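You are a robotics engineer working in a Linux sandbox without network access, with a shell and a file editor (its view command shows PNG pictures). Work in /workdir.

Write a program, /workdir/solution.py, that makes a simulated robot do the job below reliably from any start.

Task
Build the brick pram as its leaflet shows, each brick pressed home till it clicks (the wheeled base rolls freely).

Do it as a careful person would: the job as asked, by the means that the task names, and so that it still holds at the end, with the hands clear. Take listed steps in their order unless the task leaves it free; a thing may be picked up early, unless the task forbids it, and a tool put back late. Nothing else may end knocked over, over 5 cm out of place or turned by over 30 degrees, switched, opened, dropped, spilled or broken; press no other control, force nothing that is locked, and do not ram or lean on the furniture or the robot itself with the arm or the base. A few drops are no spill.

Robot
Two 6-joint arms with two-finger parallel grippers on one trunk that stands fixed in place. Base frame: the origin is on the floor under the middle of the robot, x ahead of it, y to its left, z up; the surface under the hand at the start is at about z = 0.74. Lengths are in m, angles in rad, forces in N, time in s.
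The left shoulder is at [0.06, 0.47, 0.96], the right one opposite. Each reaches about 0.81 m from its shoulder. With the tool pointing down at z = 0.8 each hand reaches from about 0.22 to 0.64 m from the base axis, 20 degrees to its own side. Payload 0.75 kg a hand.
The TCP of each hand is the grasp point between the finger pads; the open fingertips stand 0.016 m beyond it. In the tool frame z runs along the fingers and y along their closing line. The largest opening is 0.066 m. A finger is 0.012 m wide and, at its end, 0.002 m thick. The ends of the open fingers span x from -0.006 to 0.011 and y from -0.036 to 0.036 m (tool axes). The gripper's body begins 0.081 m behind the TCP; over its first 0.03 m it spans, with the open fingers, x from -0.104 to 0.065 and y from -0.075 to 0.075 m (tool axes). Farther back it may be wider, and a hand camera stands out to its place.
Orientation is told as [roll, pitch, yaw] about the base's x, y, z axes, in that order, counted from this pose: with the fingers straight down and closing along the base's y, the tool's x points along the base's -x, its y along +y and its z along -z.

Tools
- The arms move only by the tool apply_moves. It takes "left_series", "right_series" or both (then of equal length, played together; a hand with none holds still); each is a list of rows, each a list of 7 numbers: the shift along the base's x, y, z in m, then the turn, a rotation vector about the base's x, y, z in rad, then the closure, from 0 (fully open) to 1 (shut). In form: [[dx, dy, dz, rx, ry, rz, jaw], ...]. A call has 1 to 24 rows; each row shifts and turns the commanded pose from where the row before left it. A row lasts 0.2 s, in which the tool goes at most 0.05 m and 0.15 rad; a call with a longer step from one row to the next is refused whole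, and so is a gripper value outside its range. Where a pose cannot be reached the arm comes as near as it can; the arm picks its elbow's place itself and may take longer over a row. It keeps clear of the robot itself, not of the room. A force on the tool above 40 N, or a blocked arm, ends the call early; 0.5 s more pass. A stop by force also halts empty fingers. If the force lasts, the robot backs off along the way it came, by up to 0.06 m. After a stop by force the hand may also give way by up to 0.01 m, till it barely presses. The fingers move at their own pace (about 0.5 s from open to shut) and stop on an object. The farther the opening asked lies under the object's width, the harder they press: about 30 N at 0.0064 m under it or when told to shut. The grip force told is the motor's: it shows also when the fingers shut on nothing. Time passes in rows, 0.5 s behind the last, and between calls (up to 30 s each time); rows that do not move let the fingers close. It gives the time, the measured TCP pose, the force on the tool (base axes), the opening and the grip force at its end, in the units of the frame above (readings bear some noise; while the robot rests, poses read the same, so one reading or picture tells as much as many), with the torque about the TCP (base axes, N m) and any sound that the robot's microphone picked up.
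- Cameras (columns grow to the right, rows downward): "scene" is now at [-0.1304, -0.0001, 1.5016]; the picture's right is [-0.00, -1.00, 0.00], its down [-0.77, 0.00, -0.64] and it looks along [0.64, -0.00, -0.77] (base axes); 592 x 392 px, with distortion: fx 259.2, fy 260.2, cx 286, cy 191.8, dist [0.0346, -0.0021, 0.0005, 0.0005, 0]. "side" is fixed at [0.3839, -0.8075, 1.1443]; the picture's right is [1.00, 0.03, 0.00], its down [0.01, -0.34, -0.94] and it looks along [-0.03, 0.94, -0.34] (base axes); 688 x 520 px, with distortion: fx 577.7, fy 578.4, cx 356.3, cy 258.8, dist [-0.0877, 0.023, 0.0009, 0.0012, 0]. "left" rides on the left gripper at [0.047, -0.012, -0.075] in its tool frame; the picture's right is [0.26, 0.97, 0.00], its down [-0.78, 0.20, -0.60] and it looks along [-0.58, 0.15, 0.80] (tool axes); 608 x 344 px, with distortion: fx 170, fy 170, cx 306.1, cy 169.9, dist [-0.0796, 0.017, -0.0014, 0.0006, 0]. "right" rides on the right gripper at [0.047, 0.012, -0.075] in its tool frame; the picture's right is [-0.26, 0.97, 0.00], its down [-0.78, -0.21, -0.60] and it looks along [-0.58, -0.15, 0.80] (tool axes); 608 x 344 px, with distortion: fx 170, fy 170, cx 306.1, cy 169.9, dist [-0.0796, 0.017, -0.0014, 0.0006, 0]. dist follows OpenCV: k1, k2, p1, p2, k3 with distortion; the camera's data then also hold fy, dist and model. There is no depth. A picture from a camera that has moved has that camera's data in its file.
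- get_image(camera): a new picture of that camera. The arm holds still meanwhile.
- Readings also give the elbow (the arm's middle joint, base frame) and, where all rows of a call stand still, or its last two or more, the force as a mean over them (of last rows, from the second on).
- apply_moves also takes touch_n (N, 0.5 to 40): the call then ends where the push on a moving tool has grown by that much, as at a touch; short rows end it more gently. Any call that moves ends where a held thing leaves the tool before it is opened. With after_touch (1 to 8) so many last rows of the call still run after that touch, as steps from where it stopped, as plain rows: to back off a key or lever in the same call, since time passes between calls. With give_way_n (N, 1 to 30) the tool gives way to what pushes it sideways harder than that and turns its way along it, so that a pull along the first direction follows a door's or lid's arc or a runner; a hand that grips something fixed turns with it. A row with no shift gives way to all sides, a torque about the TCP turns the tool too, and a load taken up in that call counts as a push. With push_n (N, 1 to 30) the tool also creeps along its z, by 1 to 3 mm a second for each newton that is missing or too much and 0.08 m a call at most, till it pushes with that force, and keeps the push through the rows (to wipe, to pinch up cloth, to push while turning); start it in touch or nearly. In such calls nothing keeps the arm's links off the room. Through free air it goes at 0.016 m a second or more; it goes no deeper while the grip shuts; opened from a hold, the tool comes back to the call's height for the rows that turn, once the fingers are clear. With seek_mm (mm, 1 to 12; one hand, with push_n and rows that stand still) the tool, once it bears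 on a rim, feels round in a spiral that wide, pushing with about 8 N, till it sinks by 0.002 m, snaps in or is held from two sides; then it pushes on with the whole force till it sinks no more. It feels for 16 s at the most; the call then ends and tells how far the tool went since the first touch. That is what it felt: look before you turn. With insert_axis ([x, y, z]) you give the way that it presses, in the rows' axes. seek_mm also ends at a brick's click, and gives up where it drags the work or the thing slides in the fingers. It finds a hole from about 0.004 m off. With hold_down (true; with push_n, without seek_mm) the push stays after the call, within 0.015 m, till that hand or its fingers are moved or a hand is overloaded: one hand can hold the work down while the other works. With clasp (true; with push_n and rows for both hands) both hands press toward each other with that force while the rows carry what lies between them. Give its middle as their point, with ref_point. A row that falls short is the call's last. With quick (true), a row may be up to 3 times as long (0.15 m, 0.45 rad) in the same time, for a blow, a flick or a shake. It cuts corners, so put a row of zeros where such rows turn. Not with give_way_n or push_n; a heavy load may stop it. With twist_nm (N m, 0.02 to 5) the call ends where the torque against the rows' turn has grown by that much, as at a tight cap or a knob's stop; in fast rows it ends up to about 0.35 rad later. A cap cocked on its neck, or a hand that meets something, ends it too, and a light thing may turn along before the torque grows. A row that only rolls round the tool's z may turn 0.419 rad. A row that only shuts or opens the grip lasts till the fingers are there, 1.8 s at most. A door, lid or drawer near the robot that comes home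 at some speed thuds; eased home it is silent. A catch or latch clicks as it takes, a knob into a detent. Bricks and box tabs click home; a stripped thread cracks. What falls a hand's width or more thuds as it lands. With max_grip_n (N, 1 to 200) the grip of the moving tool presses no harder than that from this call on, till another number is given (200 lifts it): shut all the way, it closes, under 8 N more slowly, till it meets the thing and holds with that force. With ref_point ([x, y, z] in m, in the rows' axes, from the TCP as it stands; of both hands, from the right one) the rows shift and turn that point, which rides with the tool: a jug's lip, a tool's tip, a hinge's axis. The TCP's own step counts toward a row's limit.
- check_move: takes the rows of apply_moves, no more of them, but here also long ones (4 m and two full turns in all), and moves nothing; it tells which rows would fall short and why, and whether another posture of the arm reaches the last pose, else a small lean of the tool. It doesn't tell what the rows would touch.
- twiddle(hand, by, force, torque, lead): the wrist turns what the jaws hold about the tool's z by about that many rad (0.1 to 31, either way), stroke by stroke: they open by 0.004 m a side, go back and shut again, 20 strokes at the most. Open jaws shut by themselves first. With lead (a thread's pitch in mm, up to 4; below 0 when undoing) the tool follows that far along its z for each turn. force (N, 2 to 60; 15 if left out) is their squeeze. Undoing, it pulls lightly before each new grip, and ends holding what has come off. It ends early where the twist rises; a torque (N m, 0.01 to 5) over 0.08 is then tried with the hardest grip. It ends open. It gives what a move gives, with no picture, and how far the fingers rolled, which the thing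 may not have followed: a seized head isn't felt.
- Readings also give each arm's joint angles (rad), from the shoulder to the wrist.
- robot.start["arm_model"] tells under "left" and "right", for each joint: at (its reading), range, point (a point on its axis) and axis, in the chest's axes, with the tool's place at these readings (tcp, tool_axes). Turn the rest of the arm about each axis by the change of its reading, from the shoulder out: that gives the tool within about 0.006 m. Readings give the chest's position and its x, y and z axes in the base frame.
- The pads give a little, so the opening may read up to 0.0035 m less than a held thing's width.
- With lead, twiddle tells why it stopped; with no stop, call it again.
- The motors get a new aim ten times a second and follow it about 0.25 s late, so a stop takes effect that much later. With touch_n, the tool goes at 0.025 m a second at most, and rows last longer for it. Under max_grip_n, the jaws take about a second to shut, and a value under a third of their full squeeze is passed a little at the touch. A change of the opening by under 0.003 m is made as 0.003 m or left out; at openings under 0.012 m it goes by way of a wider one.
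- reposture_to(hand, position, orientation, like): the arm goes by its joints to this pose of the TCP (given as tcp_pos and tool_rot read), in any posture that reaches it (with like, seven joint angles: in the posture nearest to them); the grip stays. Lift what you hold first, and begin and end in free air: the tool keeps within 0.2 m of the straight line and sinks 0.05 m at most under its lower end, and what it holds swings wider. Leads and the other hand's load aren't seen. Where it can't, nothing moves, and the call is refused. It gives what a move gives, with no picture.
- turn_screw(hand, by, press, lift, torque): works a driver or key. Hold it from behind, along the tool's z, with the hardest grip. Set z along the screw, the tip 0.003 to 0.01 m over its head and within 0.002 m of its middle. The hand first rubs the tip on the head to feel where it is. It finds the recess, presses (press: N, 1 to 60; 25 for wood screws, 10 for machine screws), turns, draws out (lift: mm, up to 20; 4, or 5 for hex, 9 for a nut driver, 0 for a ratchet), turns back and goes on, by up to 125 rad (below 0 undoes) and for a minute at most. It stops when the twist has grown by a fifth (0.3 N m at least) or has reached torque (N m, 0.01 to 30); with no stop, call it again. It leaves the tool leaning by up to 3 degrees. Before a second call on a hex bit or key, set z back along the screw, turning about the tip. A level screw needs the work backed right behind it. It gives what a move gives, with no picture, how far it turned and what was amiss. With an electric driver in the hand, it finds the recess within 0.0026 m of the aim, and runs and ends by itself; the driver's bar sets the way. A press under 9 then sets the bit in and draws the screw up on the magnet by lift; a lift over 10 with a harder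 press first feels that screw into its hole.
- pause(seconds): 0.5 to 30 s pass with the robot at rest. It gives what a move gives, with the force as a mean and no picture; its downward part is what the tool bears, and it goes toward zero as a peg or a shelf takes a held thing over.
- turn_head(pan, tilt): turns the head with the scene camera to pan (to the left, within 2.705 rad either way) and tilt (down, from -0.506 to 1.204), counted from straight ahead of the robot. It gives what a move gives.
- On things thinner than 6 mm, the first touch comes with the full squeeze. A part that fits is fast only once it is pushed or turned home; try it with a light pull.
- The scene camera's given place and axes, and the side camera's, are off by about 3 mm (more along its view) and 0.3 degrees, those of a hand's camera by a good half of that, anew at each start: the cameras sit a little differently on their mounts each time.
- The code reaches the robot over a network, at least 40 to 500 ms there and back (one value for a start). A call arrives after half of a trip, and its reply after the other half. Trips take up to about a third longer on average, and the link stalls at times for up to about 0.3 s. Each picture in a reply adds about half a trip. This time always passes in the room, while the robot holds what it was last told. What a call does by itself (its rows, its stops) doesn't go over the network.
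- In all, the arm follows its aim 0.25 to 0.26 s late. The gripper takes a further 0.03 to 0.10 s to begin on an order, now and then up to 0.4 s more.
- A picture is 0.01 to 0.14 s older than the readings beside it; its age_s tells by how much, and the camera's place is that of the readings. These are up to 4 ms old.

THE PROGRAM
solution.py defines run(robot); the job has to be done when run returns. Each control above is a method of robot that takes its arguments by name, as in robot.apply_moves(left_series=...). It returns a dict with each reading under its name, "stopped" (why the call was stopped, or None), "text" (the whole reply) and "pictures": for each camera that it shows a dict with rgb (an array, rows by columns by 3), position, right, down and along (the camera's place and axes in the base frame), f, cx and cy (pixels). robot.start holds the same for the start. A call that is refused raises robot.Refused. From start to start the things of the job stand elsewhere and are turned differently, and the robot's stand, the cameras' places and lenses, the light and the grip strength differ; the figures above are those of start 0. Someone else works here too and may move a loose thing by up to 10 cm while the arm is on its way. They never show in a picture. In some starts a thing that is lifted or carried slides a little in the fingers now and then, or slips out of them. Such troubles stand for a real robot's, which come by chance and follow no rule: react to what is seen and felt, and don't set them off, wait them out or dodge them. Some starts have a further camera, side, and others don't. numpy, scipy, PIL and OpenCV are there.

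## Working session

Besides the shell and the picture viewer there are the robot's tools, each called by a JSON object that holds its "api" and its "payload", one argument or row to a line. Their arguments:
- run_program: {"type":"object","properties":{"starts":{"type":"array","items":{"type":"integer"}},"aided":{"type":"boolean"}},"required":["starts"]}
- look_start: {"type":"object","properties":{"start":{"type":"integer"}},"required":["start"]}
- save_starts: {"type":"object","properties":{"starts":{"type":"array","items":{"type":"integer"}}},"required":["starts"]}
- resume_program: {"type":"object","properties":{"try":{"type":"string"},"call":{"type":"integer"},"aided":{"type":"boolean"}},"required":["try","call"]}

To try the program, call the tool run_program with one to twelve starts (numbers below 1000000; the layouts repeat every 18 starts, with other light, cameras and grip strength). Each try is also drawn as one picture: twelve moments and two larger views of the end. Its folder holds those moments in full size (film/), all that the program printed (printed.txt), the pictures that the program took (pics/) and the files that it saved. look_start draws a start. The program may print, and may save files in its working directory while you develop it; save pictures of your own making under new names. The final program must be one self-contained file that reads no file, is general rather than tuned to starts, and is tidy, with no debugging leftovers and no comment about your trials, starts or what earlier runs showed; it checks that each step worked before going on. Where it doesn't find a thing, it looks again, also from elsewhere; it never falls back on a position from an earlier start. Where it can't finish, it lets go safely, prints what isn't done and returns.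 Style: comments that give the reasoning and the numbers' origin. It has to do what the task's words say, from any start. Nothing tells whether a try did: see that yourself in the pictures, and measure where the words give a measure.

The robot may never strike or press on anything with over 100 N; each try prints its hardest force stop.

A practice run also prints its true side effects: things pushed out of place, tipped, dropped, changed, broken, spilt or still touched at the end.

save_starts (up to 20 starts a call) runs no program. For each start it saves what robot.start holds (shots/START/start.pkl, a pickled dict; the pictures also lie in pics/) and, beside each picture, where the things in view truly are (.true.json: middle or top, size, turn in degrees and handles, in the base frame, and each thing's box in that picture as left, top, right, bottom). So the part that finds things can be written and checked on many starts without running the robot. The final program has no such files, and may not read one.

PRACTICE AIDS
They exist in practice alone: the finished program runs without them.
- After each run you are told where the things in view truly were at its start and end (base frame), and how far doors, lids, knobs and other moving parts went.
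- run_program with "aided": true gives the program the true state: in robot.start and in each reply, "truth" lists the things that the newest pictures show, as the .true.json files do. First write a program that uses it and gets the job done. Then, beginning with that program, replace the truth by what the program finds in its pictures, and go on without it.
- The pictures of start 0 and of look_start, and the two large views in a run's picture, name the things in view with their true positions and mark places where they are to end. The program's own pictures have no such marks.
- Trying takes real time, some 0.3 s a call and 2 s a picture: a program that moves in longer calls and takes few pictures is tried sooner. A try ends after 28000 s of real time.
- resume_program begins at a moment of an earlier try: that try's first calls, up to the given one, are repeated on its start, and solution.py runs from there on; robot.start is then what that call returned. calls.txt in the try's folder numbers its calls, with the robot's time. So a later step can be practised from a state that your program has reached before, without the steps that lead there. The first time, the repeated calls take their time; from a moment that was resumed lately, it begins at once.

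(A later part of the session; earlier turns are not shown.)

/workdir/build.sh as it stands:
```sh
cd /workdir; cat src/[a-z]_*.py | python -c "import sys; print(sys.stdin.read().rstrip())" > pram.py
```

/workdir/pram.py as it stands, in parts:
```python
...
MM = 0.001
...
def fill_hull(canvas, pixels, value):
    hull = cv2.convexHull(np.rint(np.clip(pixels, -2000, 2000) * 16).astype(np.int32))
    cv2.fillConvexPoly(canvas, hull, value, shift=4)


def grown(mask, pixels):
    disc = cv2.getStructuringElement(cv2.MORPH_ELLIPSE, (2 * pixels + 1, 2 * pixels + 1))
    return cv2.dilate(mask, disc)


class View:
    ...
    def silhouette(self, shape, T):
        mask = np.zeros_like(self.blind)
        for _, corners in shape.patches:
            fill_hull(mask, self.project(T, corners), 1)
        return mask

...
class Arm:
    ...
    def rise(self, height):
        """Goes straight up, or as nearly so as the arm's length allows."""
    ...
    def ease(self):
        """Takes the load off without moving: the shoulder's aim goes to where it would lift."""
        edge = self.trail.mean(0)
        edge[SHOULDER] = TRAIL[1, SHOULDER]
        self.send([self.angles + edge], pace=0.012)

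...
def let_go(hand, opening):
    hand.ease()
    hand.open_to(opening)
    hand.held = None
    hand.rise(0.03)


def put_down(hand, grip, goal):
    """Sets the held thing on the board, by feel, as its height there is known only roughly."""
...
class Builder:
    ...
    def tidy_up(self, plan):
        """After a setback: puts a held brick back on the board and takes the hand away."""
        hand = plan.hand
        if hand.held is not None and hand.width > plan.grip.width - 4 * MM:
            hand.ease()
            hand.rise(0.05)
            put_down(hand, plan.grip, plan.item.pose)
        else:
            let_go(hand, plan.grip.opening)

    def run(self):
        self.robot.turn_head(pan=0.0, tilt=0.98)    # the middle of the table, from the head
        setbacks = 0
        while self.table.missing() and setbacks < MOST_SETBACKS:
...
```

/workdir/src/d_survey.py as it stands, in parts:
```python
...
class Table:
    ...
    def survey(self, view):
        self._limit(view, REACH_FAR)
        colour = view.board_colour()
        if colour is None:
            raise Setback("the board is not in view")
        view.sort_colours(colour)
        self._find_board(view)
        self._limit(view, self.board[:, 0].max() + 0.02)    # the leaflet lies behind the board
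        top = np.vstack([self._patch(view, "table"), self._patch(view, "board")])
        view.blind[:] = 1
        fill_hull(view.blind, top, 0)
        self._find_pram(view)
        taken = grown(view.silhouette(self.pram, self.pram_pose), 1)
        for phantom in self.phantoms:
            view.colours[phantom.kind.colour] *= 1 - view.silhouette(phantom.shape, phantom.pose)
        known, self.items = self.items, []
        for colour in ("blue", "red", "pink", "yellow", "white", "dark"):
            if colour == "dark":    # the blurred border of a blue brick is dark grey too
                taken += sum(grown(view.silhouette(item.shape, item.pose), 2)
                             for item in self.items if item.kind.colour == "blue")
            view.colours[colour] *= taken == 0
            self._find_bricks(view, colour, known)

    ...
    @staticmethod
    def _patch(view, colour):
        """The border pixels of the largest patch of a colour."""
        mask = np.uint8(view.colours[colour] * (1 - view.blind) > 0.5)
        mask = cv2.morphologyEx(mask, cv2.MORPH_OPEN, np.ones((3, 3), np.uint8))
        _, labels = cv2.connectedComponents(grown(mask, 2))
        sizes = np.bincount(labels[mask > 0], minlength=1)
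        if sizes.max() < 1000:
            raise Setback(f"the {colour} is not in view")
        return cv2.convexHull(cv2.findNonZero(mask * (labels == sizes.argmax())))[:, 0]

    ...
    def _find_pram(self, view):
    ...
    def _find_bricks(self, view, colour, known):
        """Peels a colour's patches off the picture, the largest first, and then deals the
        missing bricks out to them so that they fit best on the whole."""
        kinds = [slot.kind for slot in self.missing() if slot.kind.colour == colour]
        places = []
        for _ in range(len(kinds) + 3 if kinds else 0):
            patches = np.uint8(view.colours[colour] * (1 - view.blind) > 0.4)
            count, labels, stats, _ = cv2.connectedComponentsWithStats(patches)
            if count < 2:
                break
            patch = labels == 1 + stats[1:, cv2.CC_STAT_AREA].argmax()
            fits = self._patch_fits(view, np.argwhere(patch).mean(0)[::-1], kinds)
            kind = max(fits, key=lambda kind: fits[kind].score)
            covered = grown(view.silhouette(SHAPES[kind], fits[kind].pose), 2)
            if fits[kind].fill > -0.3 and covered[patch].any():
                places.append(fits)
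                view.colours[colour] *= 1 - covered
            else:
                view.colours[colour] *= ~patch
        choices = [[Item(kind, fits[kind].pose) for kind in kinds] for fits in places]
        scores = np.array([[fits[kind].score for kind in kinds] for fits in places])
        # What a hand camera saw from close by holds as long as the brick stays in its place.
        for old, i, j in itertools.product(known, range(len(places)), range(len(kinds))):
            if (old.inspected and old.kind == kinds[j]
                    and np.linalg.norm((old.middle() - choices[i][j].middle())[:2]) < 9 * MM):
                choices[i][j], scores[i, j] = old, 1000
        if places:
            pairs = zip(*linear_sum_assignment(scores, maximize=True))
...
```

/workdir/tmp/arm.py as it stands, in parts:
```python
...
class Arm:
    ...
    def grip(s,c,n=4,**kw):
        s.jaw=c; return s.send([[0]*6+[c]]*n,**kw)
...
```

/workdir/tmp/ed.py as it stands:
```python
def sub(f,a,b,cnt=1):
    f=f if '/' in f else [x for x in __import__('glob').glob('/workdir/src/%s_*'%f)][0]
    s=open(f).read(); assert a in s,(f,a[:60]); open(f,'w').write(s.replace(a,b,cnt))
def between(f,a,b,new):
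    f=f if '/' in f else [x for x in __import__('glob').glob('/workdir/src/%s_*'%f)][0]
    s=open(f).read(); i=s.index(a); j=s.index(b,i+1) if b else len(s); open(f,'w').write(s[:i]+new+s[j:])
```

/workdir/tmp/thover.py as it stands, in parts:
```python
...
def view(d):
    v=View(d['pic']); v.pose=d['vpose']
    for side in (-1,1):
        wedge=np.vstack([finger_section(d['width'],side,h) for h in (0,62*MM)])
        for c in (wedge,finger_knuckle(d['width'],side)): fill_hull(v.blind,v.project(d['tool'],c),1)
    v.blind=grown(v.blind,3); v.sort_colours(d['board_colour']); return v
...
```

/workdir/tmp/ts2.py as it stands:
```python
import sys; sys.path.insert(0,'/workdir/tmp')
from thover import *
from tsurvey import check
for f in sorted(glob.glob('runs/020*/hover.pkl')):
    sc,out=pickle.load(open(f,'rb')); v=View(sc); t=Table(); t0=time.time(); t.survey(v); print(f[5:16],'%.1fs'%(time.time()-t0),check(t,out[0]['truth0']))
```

View /workdir/tmp/a.png

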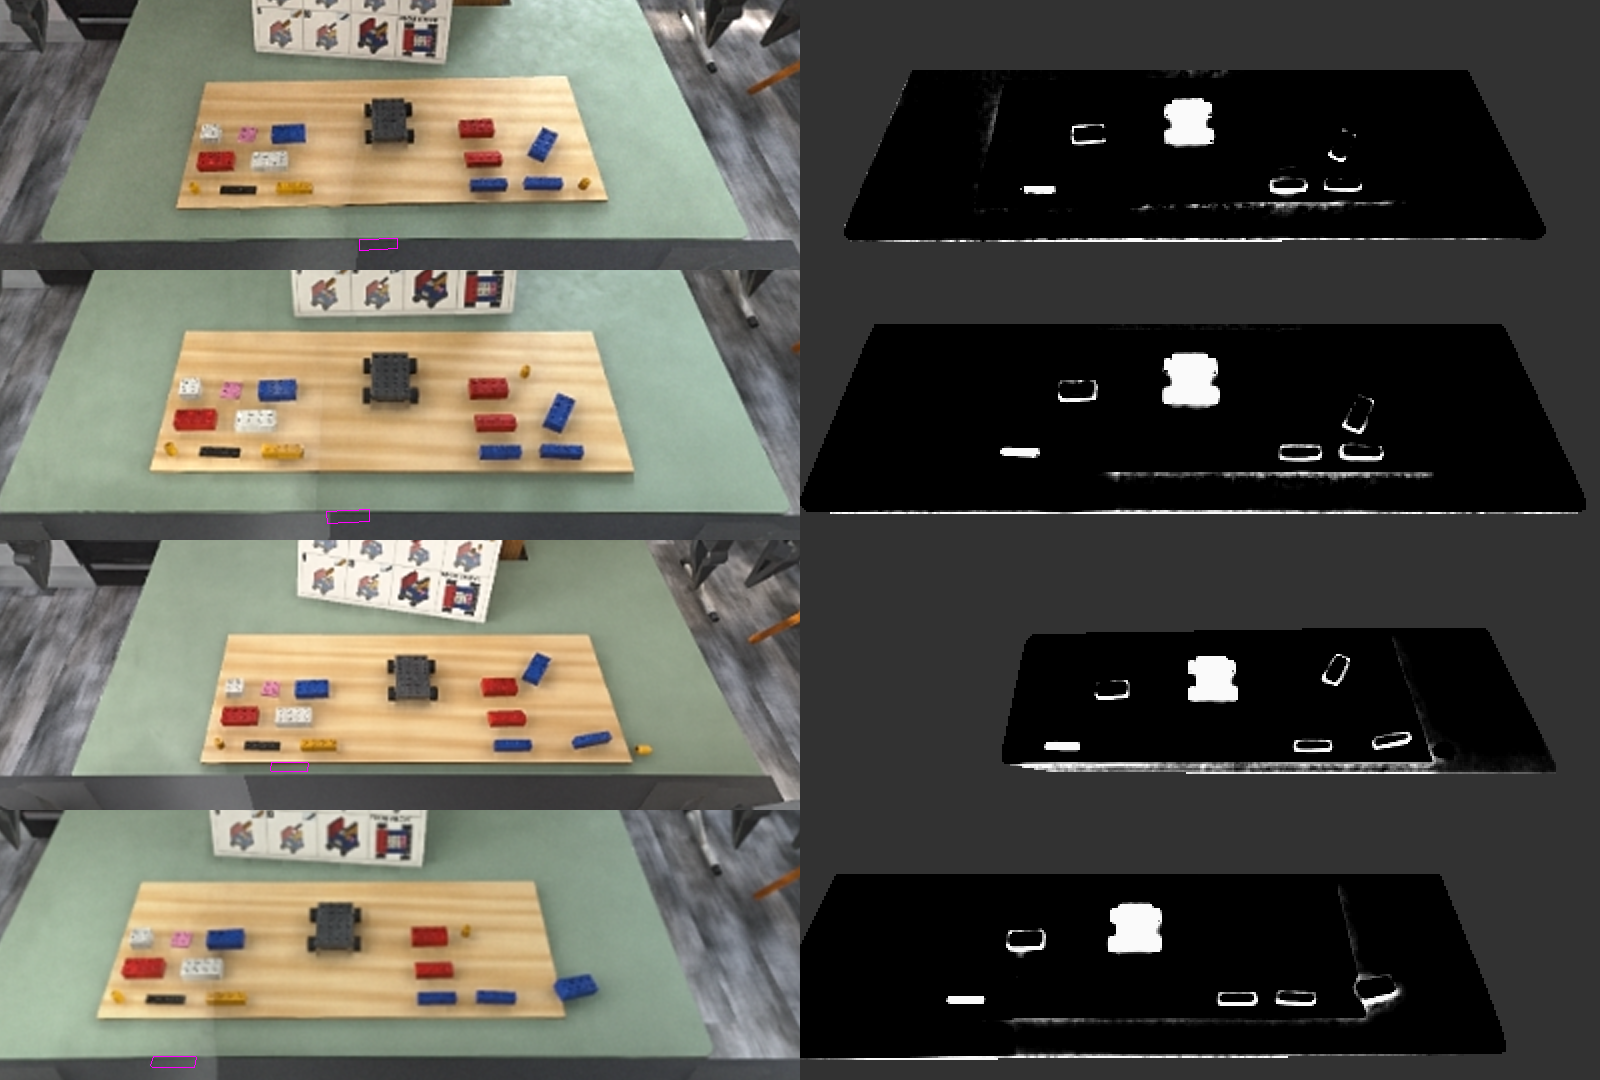

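```bash
cd /workdir; python - <<'EOF'
import sys; sys.path.insert(0,'tmp')
from ed import *
sub('d','''        top = np.vstack([self._patch(view, "table"), self._patch(view, "board")])
        view.blind[:] = 1
        fill_hull(view.blind, top, 0)
        self._find_pram(view)
        taken = grown(view.silhouette(self.pram, self.pram_pose), 1)
''','''        top = np.vstack([self._patch(view, "table", 0.15), self._patch(view, "board")])
        view.blind[:] = 1
        fill_hull(view.blind, top, 0)
        self._find_pram(view)
        taken = grown(view.silhouette(self.pram, self.pram_pose), 1) + grown(view.blind, 1)
        view.blind[:] = 0
''')
sub('d','''    def _patch(view, colour):
        """The border pixels of the largest patch of a colour."""''','''    def _patch(view, colour, share=1):
        """The border of a colour's largest patch, and of those with this share of its size."""''')
sub('d','''        return cv2.convexHull(cv2.findNonZero(mask * (labels == sizes.argmax())))[:, 0]''','''        large = np.isin(labels, np.flatnonzero(sizes >= share * sizes.max()))
        return cv2.convexHull(cv2.findNonZero(mask * large))[:, 0]''')
sub('d','''        for _ in range(len(kinds) + 3 if kinds else 0):
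            patches = np.uint8(view.colours[colour] * (1 - view.blind) > 0.4)
''','''        for _ in range(len(kinds) + 6 if kinds else 0):
            patches = np.uint8(cv2.blur(view.colours[colour], (3, 3)) > 0.4)
''')
sub('d','''            if fits[kind].fill > -0.3 and covered[patch].any():
                places.append(fits)
                view.colours[colour] *= 1 - covered
            else:
                view.colours[colour] *= ~patch
''','''            if fits[kind].fill > -0.3 and covered[patch].any():
                places.append(fits)
            else:
                covered = grown(np.float32(patch), 1)
            view.colours[colour] *= 1 - covered
''')
EOF
sh build.sh; python tmp/ts2.py;  python tmp/tsurvey.py | cut -d']' -f3- | grep ';'
cat > solution.py <<'EOF'
import sys; sys.path.insert(0,'/workdir/tmp')
import dev
def run(robot): dev.run(robot,stop_after=14,max_setbacks=3)
EOF
```

```text
020_start1/ 0.6s 14/14 worst 8mm 8deg pram -7 -3 -1deg; white 2x2->white 2x2 d5 y17
020_start11 0.6s 14/14 worst 12mm 6deg pram 3 -5 0deg
020_start14 0.5s 14/14 worst 10mm 9deg pram -7 3 -2deg; white 2x2->white 2x2 d8 y23
020_start16 0.6s 14/14 worst 11mm 9deg pram -9 -8 2deg
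020_start3/ 0.7s 14/14 worst 10mm 14deg pram 1 -2 0deg
020_start7/ 0.6s 14/14 worst 9mm 8deg pram -0 5 0deg
 14/14 worst 6mm 9deg pram -4 -3 0deg; blue 1x4->blue 1x4 d8 y18; white 2x4->white 2x4 d7 y17; white 2x2->black 1x4 plate d143 y-1
 14/14 worst 10mm 6deg pram -1 -5 0deg; white 2x2->white 2x2 d11 y-37; white 2x2->black 1x4 plate d122 y-16
 14/14 worst 11mm 8deg pram -5 3 0deg; pink 2x2 plate->pink 2x2 plate d7 y25; white 2x2->white 2x2 d7 y20; blue 2x4->black 1x4 plate d139 y75
```

```bash
cd /workdir; python - <<'EOF'
import sys; sys.path.insert(0,'tmp')
from ed import *
sub('i','''        if hand.held is not None and hand.width > plan.grip.width - 4 * MM:
            hand.ease()
            hand.rise(0.05)
            put_down(hand, plan.grip, plan.item.pose)
        else:
            let_go(hand, plan.grip.opening)
''','''        try:
            if hand.held is not None and hand.width > plan.grip.width - 4 * MM:
                hand.ease()
                hand.rise(0.05)
                put_down(hand, plan.grip, plan.item.pose)
                return
        except Setback as setback:
            print(f"It could not be put back: {setback}.")
        let_go(hand, max(hand.width, plan.grip.opening))
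''')
EOF
sh build.sh; python -c "import pram"
```

```text
(no output)
```

{"api": "run_program", "payload": {
  "starts": [0,1,2,4],
  "aided": true
}}

```text
start 0: the program ran to its end; ended at 597 s after 435 calls; force stops 1, the hardest at 43 N; side effects: none; picture: runs/021_start0/film.png
truly, at the start (base frame, m): dark grey wheeled base middle [0.416, 0.023, 0.767], turned 2.0 degrees; blue two-by-four brick middle [0.403, -0.299, 0.761], turned 98.0 degrees; white two-by-four brick middle [0.327, 0.243, 0.761], turned 92.0 degrees; blue two-by-four brick middle [0.391, 0.215, 0.761], turned 94.0 degrees; white two-by-two brick middle [0.389, 0.363, 0.761], turned 95.0 degrees; pink two-by-two building plate middle [0.394, 0.296, 0.754], turned 87.0 degrees; blue one-by-four brick middle [0.423, -0.217, 0.761], turned 138.0 degrees; blue one-by-four brick middle [0.279, -0.152, 0.761], turned 92.0 degrees; red two-by-four brick middle [0.406, -0.145, 0.761], turned 93.0 degrees; red two-by-four brick middle [0.326, 0.342, 0.761], turned 93.0 degrees; red two-by-four sloped brick middle [0.338, -0.15, 0.761], turned 3.0 degrees; yellow round brick middle [0.269, 0.369, 0.761], turned -90.0 degrees; yellow round brick middle [0.276, -0.222, 0.761], turned 115.0 degrees; yellow one-by-four brick middle [0.27, 0.192, 0.761], turned 92.0 degrees; black one-by-four building plate middle [0.269, 0.293, 0.754], turned -90.0 degrees; toy wheel middle [0.381, 0.063, 0.763], turned to 0.0 degrees (shut 0.0, open 360.0)
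truly, at the end (base frame, m): dark grey wheeled base middle [0.369, 0.006, 0.767], turned -2.0 degrees; blue two-by-four brick middle [0.407, -0.307, 0.761], turned 109.0 degrees; white two-by-four brick middle [0.369, 0.006, 0.793], turned 88.0 degrees; blue two-by-four brick middle [0.401, 0.005, 0.793], turned 88.0 degrees; white two-by-two brick middle [0.389, 0.363, 0.761], turned 95.0 degrees; pink two-by-two building plate middle [0.394, 0.296, 0.754], turned 87.0 degrees; blue one-by-four brick middle [0.423, -0.217, 0.761], turned 138.0 degrees; blue one-by-four brick middle [0.279, -0.152, 0.761], turned 92.0 degrees; red two-by-four brick middle [0.406, -0.144, 0.761], turned 93.0 degrees; red two-by-four brick middle [0.326, 0.342, 0.761], turned 93.0 degrees; red two-by-four sloped brick middle [0.338, -0.15, 0.761], turned 3.0 degrees; yellow round brick middle [0.269, 0.369, 0.761], turned -90.0 degrees; yellow round brick middle [0.276, -0.221, 0.761], turned 115.0 degrees; yellow one-by-four brick middle [0.27, 0.192, 0.761], turned 92.0 degrees; black one-by-four building plate middle [0.269, 0.293, 0.754], turned -90.0 degrees
truly, parts that move: toy wheel turns from 0 (shut) to 360 (open) degrees: 0 at the start, -150.1 to 34 on the way, -11.1 at the end
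301 Setback at the blue 2x4 of step 2: too little of it is in view.
384 Setback at the blue 2x4 of step 2: the brick does not settle over its place.
423 Setback at the blue 2x4 of step 2: the brick does not settle over its place.
435 Not fitted: blue 2x4 of step 2, blue 2x4 of step 2, pink 2x2 plate of step 3, white 2x2 of step 3, blue 1x4 of step 4, blue 1x4 of step 4, red 2x4 of step 5, red 2x4 of step 6, red slope of step 7, yellow round of step 8, yellow round of step 8, yellow 1x4 of step 9, black 1x4 plate of step 10
built 1 {'move': 267, 'pic': 168, 'calls': 435} 948s

start 1: the program ran to its end; ended at 524 s after 372 calls; force stops 1, the hardest at 40 N; side effects: none; picture: runs/021_start1/film.png
truly, at the start (base frame, m): dark grey wheeled base middle [0.458, -0.028, 0.767], turned 1.0 degrees; blue two-by-four brick middle [0.407, -0.316, 0.761], turned 146.0 degrees; white two-by-four brick middle [0.371, 0.193, 0.761], turned 92.0 degrees; blue two-by-four brick middle [0.436, 0.164, 0.761], turned 94.0 degrees; white two-by-two brick middle [0.436, 0.312, 0.761], turned 94.0 degrees; pink two-by-two building plate middle [0.44, 0.245, 0.754], turned 87.0 degrees; blue one-by-four brick middle [0.321, -0.298, 0.761], turned 88.0 degrees; blue one-by-four brick middle [0.319, -0.202, 0.761], turned 92.0 degrees; red two-by-four brick middle [0.446, -0.196, 0.761], turned 92.0 degrees; red two-by-four brick middle [0.372, 0.292, 0.761], turned 92.0 degrees; red two-by-four sloped brick middle [0.378, -0.2, 0.761], turned 2.0 degrees; yellow round brick middle [0.315, 0.32, 0.761], turned -90.0 degrees; yellow round brick middle [0.321, -0.371, 0.761], turned 93.0 degrees; yellow one-by-four brick middle [0.314, 0.142, 0.761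], turned 91.0 degrees; black one-by-four building plate middle [0.315, 0.244, 0.754], turned -91.0 degrees; toy wheel middle [0.424, 0.012, 0.763], turned to 0.0 degrees (shut 0.0, open 360.0)
truly, at the end (base frame, m): dark grey wheeled base middle [0.367, 0.007, 0.767], turned -2.0 degrees; blue two-by-four brick middle [0.404, -0.314, 0.761], turned 147.0 degrees; white two-by-four brick middle [0.367, 0.007, 0.793], turned 88.0 degrees; blue two-by-four brick middle [0.399, 0.006, 0.793], turned 88.0 degrees; white two-by-two brick middle [0.436, 0.312, 0.761], turned 94.0 degrees; pink two-by-two building plate middle [0.44, 0.245, 0.754], turned 87.0 degrees; blue one-by-four brick middle [0.321, -0.298, 0.761], turned 88.0 degrees; blue one-by-four brick middle [0.319, -0.202, 0.761], turned 92.0 degrees; red two-by-four brick middle [0.446, -0.196, 0.761], turned 92.0 degrees; red two-by-four brick middle [0.372, 0.292, 0.761], turned 92.0 degrees; red two-by-four sloped brick middle [0.378, -0.2, 0.761], turned 2.0 degrees; yellow round brick middle [0.315, 0.32, 0.761], turned -90.0 degrees; yellow round brick middle [0.321, -0.371, 0.761], turned 93.0 degrees; yellow one-by-four brick middle [0.314, 0.143, 0.761], turned 91.0 degrees; black one-by-four building plate middle [0.315, 0.244, 0.754], turned -91.0 degrees
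truly, parts that move: toy wheel turns from 0 (shut) to 360 (open) degrees: 0 at the start, -30.1 to 93.3 on the way, 93.3 at the end
241 Setback at the blue 2x4 of step 2: too little of it is in view.
336 Setback at the blue 2x4 of step 2: the brick does not settle over its place.
366 Setback at the blue 2x4 of step 2: it does not lie level.
372 Not fitted: blue 2x4 of step 2, blue 2x4 of step 2, pink 2x2 plate of step 3, white 2x2 of step 3, blue 1x4 of step 4, blue 1x4 of step 4, red 2x4 of step 5, red 2x4 of step 6, red slope of step 7, yellow round of step 8, yellow round of step 8, yellow 1x4 of step 9, black 1x4 plate of step 10
built 1 {'move': 234, 'pic': 138, 'calls': 372} 842s

start 2: the program ran to its end; ended at 541 s after 573 calls; force stops 1, the hardest at 41 N; side effects: none; picture: runs/021_start2/film.png
truly, at the start (base frame, m): dark grey wheeled base middle [0.51, 0.02, 0.767], turned 0.0 degrees; blue two-by-four brick middle [0.447, -0.36, 0.761], turned -143.0 degrees; white two-by-four brick middle [0.427, 0.242, 0.761], turned 91.0 degrees; blue two-by-four brick middle [0.491, 0.212, 0.761], turned 93.0 degrees; white two-by-two brick middle [0.493, 0.36, 0.761], turned 94.0 degrees; pink two-by-two building plate middle [0.496, 0.293, 0.754], turned 86.0 degrees; blue one-by-four brick middle [0.365, -0.273, 0.761], turned -79.0 degrees; blue one-by-four brick middle [0.369, -0.152, 0.761], turned 91.0 degrees; red two-by-four brick middle [0.496, -0.148, 0.761], turned 91.0 degrees; red two-by-four brick middle [0.43, 0.341, 0.761], turned 91.0 degrees; red two-by-four sloped brick middle [0.428, -0.151, 0.761], turned 2.0 degrees; yellow round brick middle [0.373, 0.37, 0.761], turned -91.0 degrees; yellow round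 brick middle [0.383, -0.349, 0.761], turned 42.0 degrees; yellow one-by-four brick middle [0.369, 0.192, 0.761], turned 90.0 degrees; black one-by-four building plate middle [0.371, 0.294, 0.754], turned -92.0 degrees; toy wheel middle [0.477, 0.06, 0.763], turned to 0.0 degrees (shut 0.0, open 360.0)
truly, at the end (base frame, m): dark grey wheeled base middle [0.428, -0.005, 0.767], turned -7.0 degrees; blue two-by-four brick middle [0.466, -0.389, 0.752], turned -173.0 degrees; white two-by-four brick middle [0.428, -0.005, 0.793], turned -97.0 degrees; blue two-by-four brick middle [0.397, -0.001, 0.793], turned 83.0 degrees; white two-by-two brick middle [0.493, 0.36, 0.761], turned 94.0 degrees; pink two-by-two building plate middle [0.496, 0.293, 0.754], turned 86.0 degrees; blue one-by-four brick middle [0.365, -0.273, 0.761], turned -79.0 degrees; blue one-by-four brick middle [0.369, -0.152, 0.761], turned 91.0 degrees; red two-by-four brick middle [0.496, -0.148, 0.761], turned 91.0 degrees; red two-by-four brick middle [0.43, 0.341, 0.761], turned 91.0 degrees; red two-by-four sloped brick middle [0.428, -0.151, 0.761], turned 2.0 degrees; yellow round brick middle [0.373, 0.37, 0.761], turned -91.0 degrees; yellow round brick middle [0.383, -0.349, 0.761], turned 43.0 degrees; yellow one-by-four brick middle [0.369, 0.192, 0.761], turned 90.0 degrees; black one-by-four building plate middle [0.371, 0.294, 0.754], turned -92.0 degrees
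truly, parts that move: toy wheel turns from 0 (shut) to 360 (open) degrees: 0 at the start, -63.2 to 77.6 on the way, -44.2 at the end
166 Setback at the white 2x4 of step 2: the brick sticks but does not click.
480 Setback at the blue 2x4 of step 2: it does not lie level.
533 Setback at the blue 2x4 of step 2: the brick does not settle over its place.
567 Setback at the blue 2x4 of step 2: it is no longer where it was.
573 Not fitted: blue 2x4 of step 2, pink 2x2 plate of step 3, white 2x2 of step 3, blue 1x4 of step 4, blue 1x4 of step 4, red 2x4 of step 5, red 2x4 of step 6, red slope of step 7, yellow round of step 8, yellow round of step 8, yellow 1x4 of step 9, black 1x4 plate of step 10
built 2 {'move': 349, 'pic': 224, 'calls': 573} 1060s

start 4: the program ran to its end; ended at 233 s after 218 calls; force stops 0; side effects: pram is still touched; picture: runs/021_start4/film.png
truly, at the start (base frame, m): dark grey wheeled base middle [0.46, -0.03, 0.767], turned 0.0 degrees; blue two-by-four brick middle [0.353, -0.444, 0.752], turned -163.0 degrees; white two-by-four brick middle [0.377, 0.192, 0.761], turned 91.0 degrees; blue two-by-four brick middle [0.441, 0.163, 0.761], turned 93.0 degrees; white two-by-two brick middle [0.443, 0.311, 0.761], turned 94.0 degrees; pink two-by-two building plate middle [0.446, 0.243, 0.754], turned 86.0 degrees; blue one-by-four brick middle [0.315, -0.355, 0.761], turned -155.0 degrees; blue one-by-four brick middle [0.319, -0.202, 0.761], turned 91.0 degrees; red two-by-four brick middle [0.446, -0.197, 0.761], turned 91.0 degrees; red two-by-four brick middle [0.379, 0.291, 0.761], turned 91.0 degrees; red two-by-four sloped brick middle [0.378, -0.201, 0.761], turned 2.0 degrees; yellow round brick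 middle [0.323, 0.32, 0.761], turned -91.0 degrees; yellow round brick middle [0.417, -0.26, 0.761], turned -176.0 degrees; yellow one-by-four brick middle [0.319, 0.143, 0.761], turned 90.0 degrees; black one-by-four building plate middle [0.321, 0.244, 0.754], turned -92.0 degrees; toy wheel middle [0.427, 0.01, 0.763], turned to 0.0 degrees (shut 0.0, open 360.0)
truly, at the end (base frame, m): dark grey wheeled base middle [0.344, -0.003, 0.767], turned 1.0 degrees; blue two-by-four brick middle [0.37, -0.466, 1.053], turned 91.0 degrees; white two-by-four brick middle [0.344, -0.003, 0.793], turned 91.0 degrees; blue two-by-four brick middle [0.376, -0.003, 0.793], turned 90.0 degrees; white two-by-two brick middle [0.443, 0.311, 0.761], turned 94.0 degrees; pink two-by-two building plate middle [0.446, 0.243, 0.754], turned 86.0 degrees; blue one-by-four brick middle [0.315, -0.355, 0.761], turned -155.0 degrees; blue one-by-four brick middle [0.319, -0.202, 0.761], turned 91.0 degrees; red two-by-four brick middle [0.446, -0.197, 0.761], turned 91.0 degrees; red two-by-four brick middle [0.379, 0.291, 0.761], turned 91.0 degrees; red two-by-four sloped brick middle [0.378, -0.201, 0.761], turned 2.0 degrees; yellow round brick middle [0.323, 0.32, 0.761], turned -91.0 degrees; yellow round brick middle [0.417, -0.26, 0.761], turned -176.0 degrees; yellow one-by-four brick middle [0.319, 0.143, 0.761], turned 90.0 degrees; black one-by-four building plate middle [0.321, 0.244, 0.754], turned -92.0 degrees
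truly, parts that move: toy wheel turns from 0 (shut) to 360 (open) degrees: 0 at the start, -84.6 to 7.2 on the way, -61.8 at the end
210 Setback at the blue 2x4 of step 2: it is no longer where it was.
217 Setback at the blue 2x4 of step 2: the next brick is not in view or out of reach.
218 Setback at the blue 2x4 of step 2: the next brick is not in view or out of reach.
218 Not fitted: blue 2x4 of step 2, pink 2x2 plate of step 3, white 2x2 of step 3, blue 1x4 of step 4, blue 1x4 of step 4, red 2x4 of step 5, red 2x4 of step 6, red slope of step 7, yellow round of step 8, yellow round of step 8, yellow 1x4 of step 9, black 1x4 plate of step 10
built 2 {'move': 128, 'pic': 90, 'calls': 218} 396s
```

```bash
cd /workdir; cat > tmp/tr.sh <<'EOF'
#!/bin/sh
# tr.sh 021s0 from to [pattern to drop]
R=runs/$(echo $1 | sed 's/s/_start/')
awk -v a=$2 -v b=$3 '{ if (match($0,/^ +[0-9]+ (gap|pick|near)/)) c=$1; else if ($1=="==") c=$3; else if ($1=="survey") c=$2; if (c>=a && c<=b) print }' $R/trace.txt | grep -v -E "mount|${4:-zzzz}" | sed -E 's/ +/ /g' | cut -c1-190
EOF
chmod +x tmp/tr.sh; tmp/tr.sh 021s0 262 302 step; echo; tmp/tr.sh 021s1 215 242 step;  tmp/tr.sh 021s4 195 212 step
```

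```text
 263 gap -0.39 -0.02 -0.00 -0.02 1.02 0.11 load 44.2 held -0.15 0.22 -0.13 0.32 0.94 0.22 tip 0.1 0.1 sup 0.97 0.87
 !! 264 apply_moves ['stops so far: 1, the hardest at 43 N']
 push 44 read 36.0 load 48.5 drift [-3.924 1.298 -7.195] clicks 1
 265 gap -0.40 0.03 -0.08 -0.13 1.04 0.09 load 48.5 held -0.17 0.22 0.08 0.26 0.99 0.21 tip 0.1 0.1 sup 0.98 0.87
 !! 266 apply_moves ['stops so far: 1, the hardest at 43 N']
 sink -3.0
 !! 267 apply_moves ['stops so far: 1, the hardest at 43 N']
 268 gap -2.14 -4.44 19.96 -2.56 -1.83 0.89 load -12.2 held -0.18 0.12 0.01 -0.10 0.99 0.24 tip 0.4 2.0 sup 0.97 0.30
 !! 269 apply_moves ['stops so far: 1, the hardest at 43 N']
 270 gap -0.37 -0.09 0.00 -0.39 1.03 0.06 load 9.6 held -0.15 0.12 0.14 -0.03 0.99 0.20 tip 0.0 0.0 sup 0.97 0.86
 !! 271 apply_moves ['stops so far: 1, the hardest at 43 N']
 272 gap 4.31 0.20 9.08 -1.77 -0.81 0.79 load -10.9 held -0.21 0.07 0.01 -0.22 1.11 0.23 tip 0.0 0.0 sup 0.97 0.43
 !! 273 apply_moves ['stops so far: 1, the hardest at 43 N']
 274 gap -0.43 -0.17 -0.09 -0.43 1.20 -0.00 load 10.2 held -0.25 0.09 -0.01 -0.17 1.20 0.19 tip -0.0 -0.0 sup 0.96 0.83
 !! 275 apply_moves ['stops so far: 1, the hardest at 43 N']
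 276 gap 3.27 -0.12 7.16 -1.70 -0.54 0.68 load -11.7 held -0.24 0.11 -0.06 -0.19 1.15 0.22 tip 0.0 0.0 sup 0.96 0.40
 !! 277 apply_moves ['stops so far: 1, the hardest at 43 N']
 278 gap -0.32 -0.12 0.17 -0.47 1.10 0.05 load 10.2 held -0.24 0.11 0.03 -0.13 1.17 0.20 tip -0.0 -0.0 sup 0.96 0.82
 !! 279 apply_moves ['stops so far: 1, the hardest at 43 N']
 280 gap -0.25 -0.12 0.18 -0.40 0.88 0.01 load -12.3 held -0.18 0.12 0.06 -0.10 0.97 0.16 tip -0.0 -0.0 sup 0.97 0.82
 !! 281 apply_moves ['stops so far: 1, the hardest at 43 N']
 282 gap -0.27 -0.06 0.14 -0.23 0.85 -0.01 load -13.7 held -0.16 0.18 0.08 0.01 0.91 0.15 tip -0.0 -0.0 sup 0.97 0.80
 !! 283 apply_moves ['stops so far: 1, the hardest at 43 N']
 284 gap -0.28 -0.04 0.05 -0.21 0.89 0.09 load -12.6 held -0.18 0.20 -0.01 0.11 0.92 0.21 tip -0.0 -0.0 sup 0.97 0.80
 sink 2.0
 !! 285 apply_moves ['stops so far: 1, the hardest at 43 N']
 286 gap -0.35 -0.10 -0.16 -0.34 0.86 0.03 load 7.2 held -0.16 0.13 -0.03 -0.10 0.85 0.16 tip 0.3 -0.1 sup 0.97 0.80
 land -> False
 !! 287 apply_moves ['stops so far: 1, the hardest at 43 N']
 sink -3.0
 !! 288 apply_moves ['stops so far: 1, the hardest at 43 N']
 289 gap -0.35 -0.11 0.09 -0.33 1.00 0.13 load -14.9 held -0.19 0.13 0.15 -0.08 1.01 0.23 tip -0.7 -0.4 sup 0.98 0.80
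 sink 2.0
 !! 290 apply_moves ['stops so far: 1, the hardest at 43 N']
 291 gap -0.42 -0.17 -0.08 -0.43 1.07 0.08 load 7.8 held -0.20 0.07 0.12 -0.22 1.02 0.21 tip -0.8 -0.5 sup 0.98 0.80
 !! 292 apply_moves ['stops so far: 1, the hardest at 43 N']
 push 8 read 3.7 load 6.5 drift [-1.186 0.385 -2.3 ] clicks 1
 293 gap -0.50 -0.13 -0.12 -0.48 1.27 0.07 load 6.5 held -0.28 0.10 0.09 -0.19 1.20 0.17 tip -0.6 -0.2 sup 0.97 0.80
 !! 294 apply_moves ['stops so far: 1, the hardest at 43 N']
 push 12 read 1.3 load 7.8 drift [ -2.491 2.196 -10.001] clicks 1
 295 gap -0.48 -0.16 -0.16 -0.44 1.20 0.06 load 7.8 held -0.23 0.09 0.08 -0.20 1.13 0.18 tip -0.1 0.3 sup 0.96 0.80
 !! 296 apply_moves ['stops so far: 1, the hardest at 43 N']
 push 16 read 2.0 load 9.7 drift [ -3.688 4.876 -22.588] clicks 1
 297 gap -0.56 -0.17 -0.23 -0.43 1.29 0.01 load 9.7 held -0.26 0.08 0.08 -0.20 1.18 0.16 tip 0.5 0.6 sup 0.96 0.81
 !! 298 apply_moves ['stops so far: 1, the hardest at 43 N']
 push 20 read 1.6 load 9.0 drift [ -4.99 7.198 -41.601] clicks 1
 299 gap 1.46 -0.02 -19.11 0.26 -3.87 0.02 load 9.0 held -0.02 0.10 -0.10 -0.18 0.56 0.26 tip 0.6 5.6 sup 0.96 0.32
 !! 300 apply_moves ['stops so far: 1, the hardest at 43 N']
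 push 24 read 1.8 load 11.3 drift [ -7.398 10.799 -65.497] clicks 1
 !! 302 apply_moves ['stops so far: 1, the hardest at 43 N']
 !! 303 apply_moves ['stops so far: 1, the hardest at 43 N']
 !! 304 apply_moves ['stops so far: 1, the hardest at 43 N']
 !! 305 apply_moves ['stops so far: 1, the hardest at 43 N']
 !! 306 apply_moves ['stops so far: 1, the hardest at 43 N']
 !! 307 apply_moves ['stops so far: 1, the hardest at 43 N']
 !! 308 apply_moves ['stops so far: 1, the hardest at 43 N']
 !! 309 apply_moves ['stops so far: 1, the hardest at 43 N']
 !! 310 apply_moves ['stops so far: 1, the hardest at 43 N']
 !! 311 apply_moves ['stops so far: 1, the hardest at 43 N']
 !! 312 reposture_to ['stops so far: 1, the hardest at 43 N']

 215 gap -0.22 -0.13 0.51 0.39 -0.42 -0.13 load -13.9 held -0.27 -0.23 0.57 -0.40 1.86 0.07 tip -0.0 -0.0 sup 0.98 0.91
 !! 216 apply_moves ['stops so far: 1, the hardest at 40 N']
 217 gap -0.28 -0.09 0.49 0.39 -0.28 -0.10 load -16.0 held -0.29 -0.22 0.62 -0.39 1.95 0.05 tip 0.0 -0.0 sup 0.98 0.89
 !! 218 apply_moves ['stops so far: 1, the hardest at 40 N']
 219 gap -0.25 -0.06 0.53 0.48 -0.32 -0.09 load -15.0 held -0.28 -0.19 0.63 -0.31 1.91 0.07 tip -0.0 -0.0 sup 0.98 0.89
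 sink 2.0
 !! 220 apply_moves ['stops so far: 1, the hardest at 40 N']
 221 gap -0.29 -0.03 0.44 0.49 -0.30 -0.06 load 4.3 held -0.28 -0.17 0.61 -0.26 1.88 0.06 tip 0.1 0.0 sup 0.98 0.89
 !! 222 apply_moves ['stops so far: 1, the hardest at 40 N']
 223 gap -0.45 -0.05 0.48 0.47 0.02 -0.08 load 4.3 held -0.39 -0.17 0.71 -0.28 2.18 0.06 tip 0.5 0.2 sup 0.98 0.89
 !! 224 apply_moves ['stops so far: 1, the hardest at 40 N']
 225 gap -0.39 -0.04 0.47 0.48 -0.17 -0.08 load 3.9 held -0.32 -0.17 0.70 -0.26 1.98 0.04 tip 0.5 0.2 sup 0.98 0.88
 !! 226 apply_moves ['stops so far: 1, the hardest at 40 N']
 227 gap -0.33 -0.04 0.46 0.44 -0.28 -0.03 load 3.6 held -0.30 -0.18 0.62 -0.26 1.89 0.08 tip 0.6 0.3 sup 0.98 0.88
 !! 228 apply_moves ['stops so far: 1, the hardest at 40 N']
 229 gap -0.34 -0.02 0.49 0.53 -0.34 -0.04 load 3.3 held -0.28 -0.15 0.69 -0.21 1.81 0.09 tip 0.6 0.2 sup 0.98 0.87
 !! 230 apply_moves ['stops so far: 1, the hardest at 40 N']
 231 gap -0.35 -0.02 0.44 0.43 -0.30 -0.03 load 3.3 held -0.26 -0.16 0.66 -0.27 1.82 0.05 tip 0.7 0.2 sup 0.98 0.88
 land -> True
 !! 232 apply_moves ['stops so far: 1, the hardest at 40 N']
 push 8 read 5.8 load 5.6 drift [-1.487 0.79 -2.598] clicks 1
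 233 gap -0.74 -0.05 0.61 0.22 0.65 -0.11 load 5.6 held -0.64 -0.17 0.91 -0.45 2.72 -0.01 tip 1.2 0.6 sup 0.97 0.88
 !! 234 apply_moves ['stops so far: 1, the hardest at 40 N']
 push 12 read 2.4 load 6.6 drift [-1.989 1.277 -8.804] clicks 1
 235 gap -0.99 -0.09 0.69 0.21 1.18 -0.15 load 6.6 held -0.83 -0.18 1.08 -0.51 3.21 0.00 tip 1.4 0.8 sup 0.97 0.86
 !! 236 apply_moves ['stops so far: 1, the hardest at 40 N']
 push 16 read 3.5 load 7.2 drift [ -4.308 4.93 -22.597] clicks 1
 237 gap -1.30 0.01 -0.02 0.24 1.61 -0.02 load 7.2 held -0.89 -0.17 1.06 -0.47 3.35 0.00 tip 2.4 1.1 sup 0.97 0.88
 !! 238 apply_moves ['stops so far: 1, the hardest at 40 N']
 push 20 read 1.9 load 9.0 drift [ -4.395 6.809 -39.996] clicks 1
 239 gap -4.84 -0.83 -20.89 -2.53 1.23 1.14 load 9.0 held -0.50 -0.23 0.67 -0.47 2.41 0.04 tip 5.4 0.6 sup 0.98 0.26
 !! 240 apply_moves ['stops so far: 1, the hardest at 40 N']
 push 24 read 1.1 load 9.9 drift [ -6.693 9.795 -63.104] clicks 1
 !! 242 apply_moves ['stops so far: 1, the hardest at 40 N']
 !! 243 apply_moves ['stops so far: 1, the hardest at 40 N']
 !! 244 apply_moves ['stops so far: 1, the hardest at 40 N']
 !! 245 apply_moves ['stops so far: 1, the hardest at 40 N']
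 !! 246 apply_moves ['stops so far: 1, the hardest at 40 N']
 !! 247 apply_moves ['stops so far: 1, the hardest at 40 N']
 !! 248 apply_moves ['stops so far: 1, the hardest at 40 N']
 !! 249 apply_moves ['stops so far: 1, the hardest at 40 N']
 !! 250 apply_moves ['stops so far: 1, the hardest at 40 N']
 !! 251 apply_moves ['stops so far: 1, the hardest at 40 N']
 !! 252 apply_moves ['stops so far: 1, the hardest at 40 N']
 !! 253 reposture_to ['stops so far: 1, the hardest at 40 N']
 196 pick -0.42 6.61 18.17 0.88 0.33 -0.04 lean -5.8 -1.0 sup 0.92
 198 pick -0.32 6.36 17.81 -0.18 0.34 -0.05 lean -5.8 -0.3 sup 0.92
 200 pick -0.54 6.59 18.35 0.87 0.20 0.19 lean -5.6 -0.7 sup 0.92
 202 pick -0.77 5.99 18.02 0.53 0.48 0.55 lean -6.0 -0.6 sup 0.89
 sink 8.9
 204 pick -0.85 6.08 18.13 0.52 0.47 0.68 lean -6.3 -0.8 sup 0.90
 206 pick -0.67 5.95 17.71 0.27 0.17 0.28 lean -6.2 -0.3 sup 0.92
 208 pick 0.72 5.98 13.49 -2.65 -0.68 -2.36 lean -8.3 1.4 sup 0.72
```

```bash
cd /workdir && ls && wc -l src/*.py
```

```text
__pycache__
build.sh
pics
pram.py
runs
shots
solution.py
src
start0
tmp
   87 src/a_head.py
  272 src/b_shapes.py
  268 src/c_vision.py
  154 src/d_survey.py
  215 src/e_arm.py
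  111 src/f_hand.py
  250 src/g_plan.py
  338 src/h_skills.py
   75 src/i_main.py
 1770 total
```

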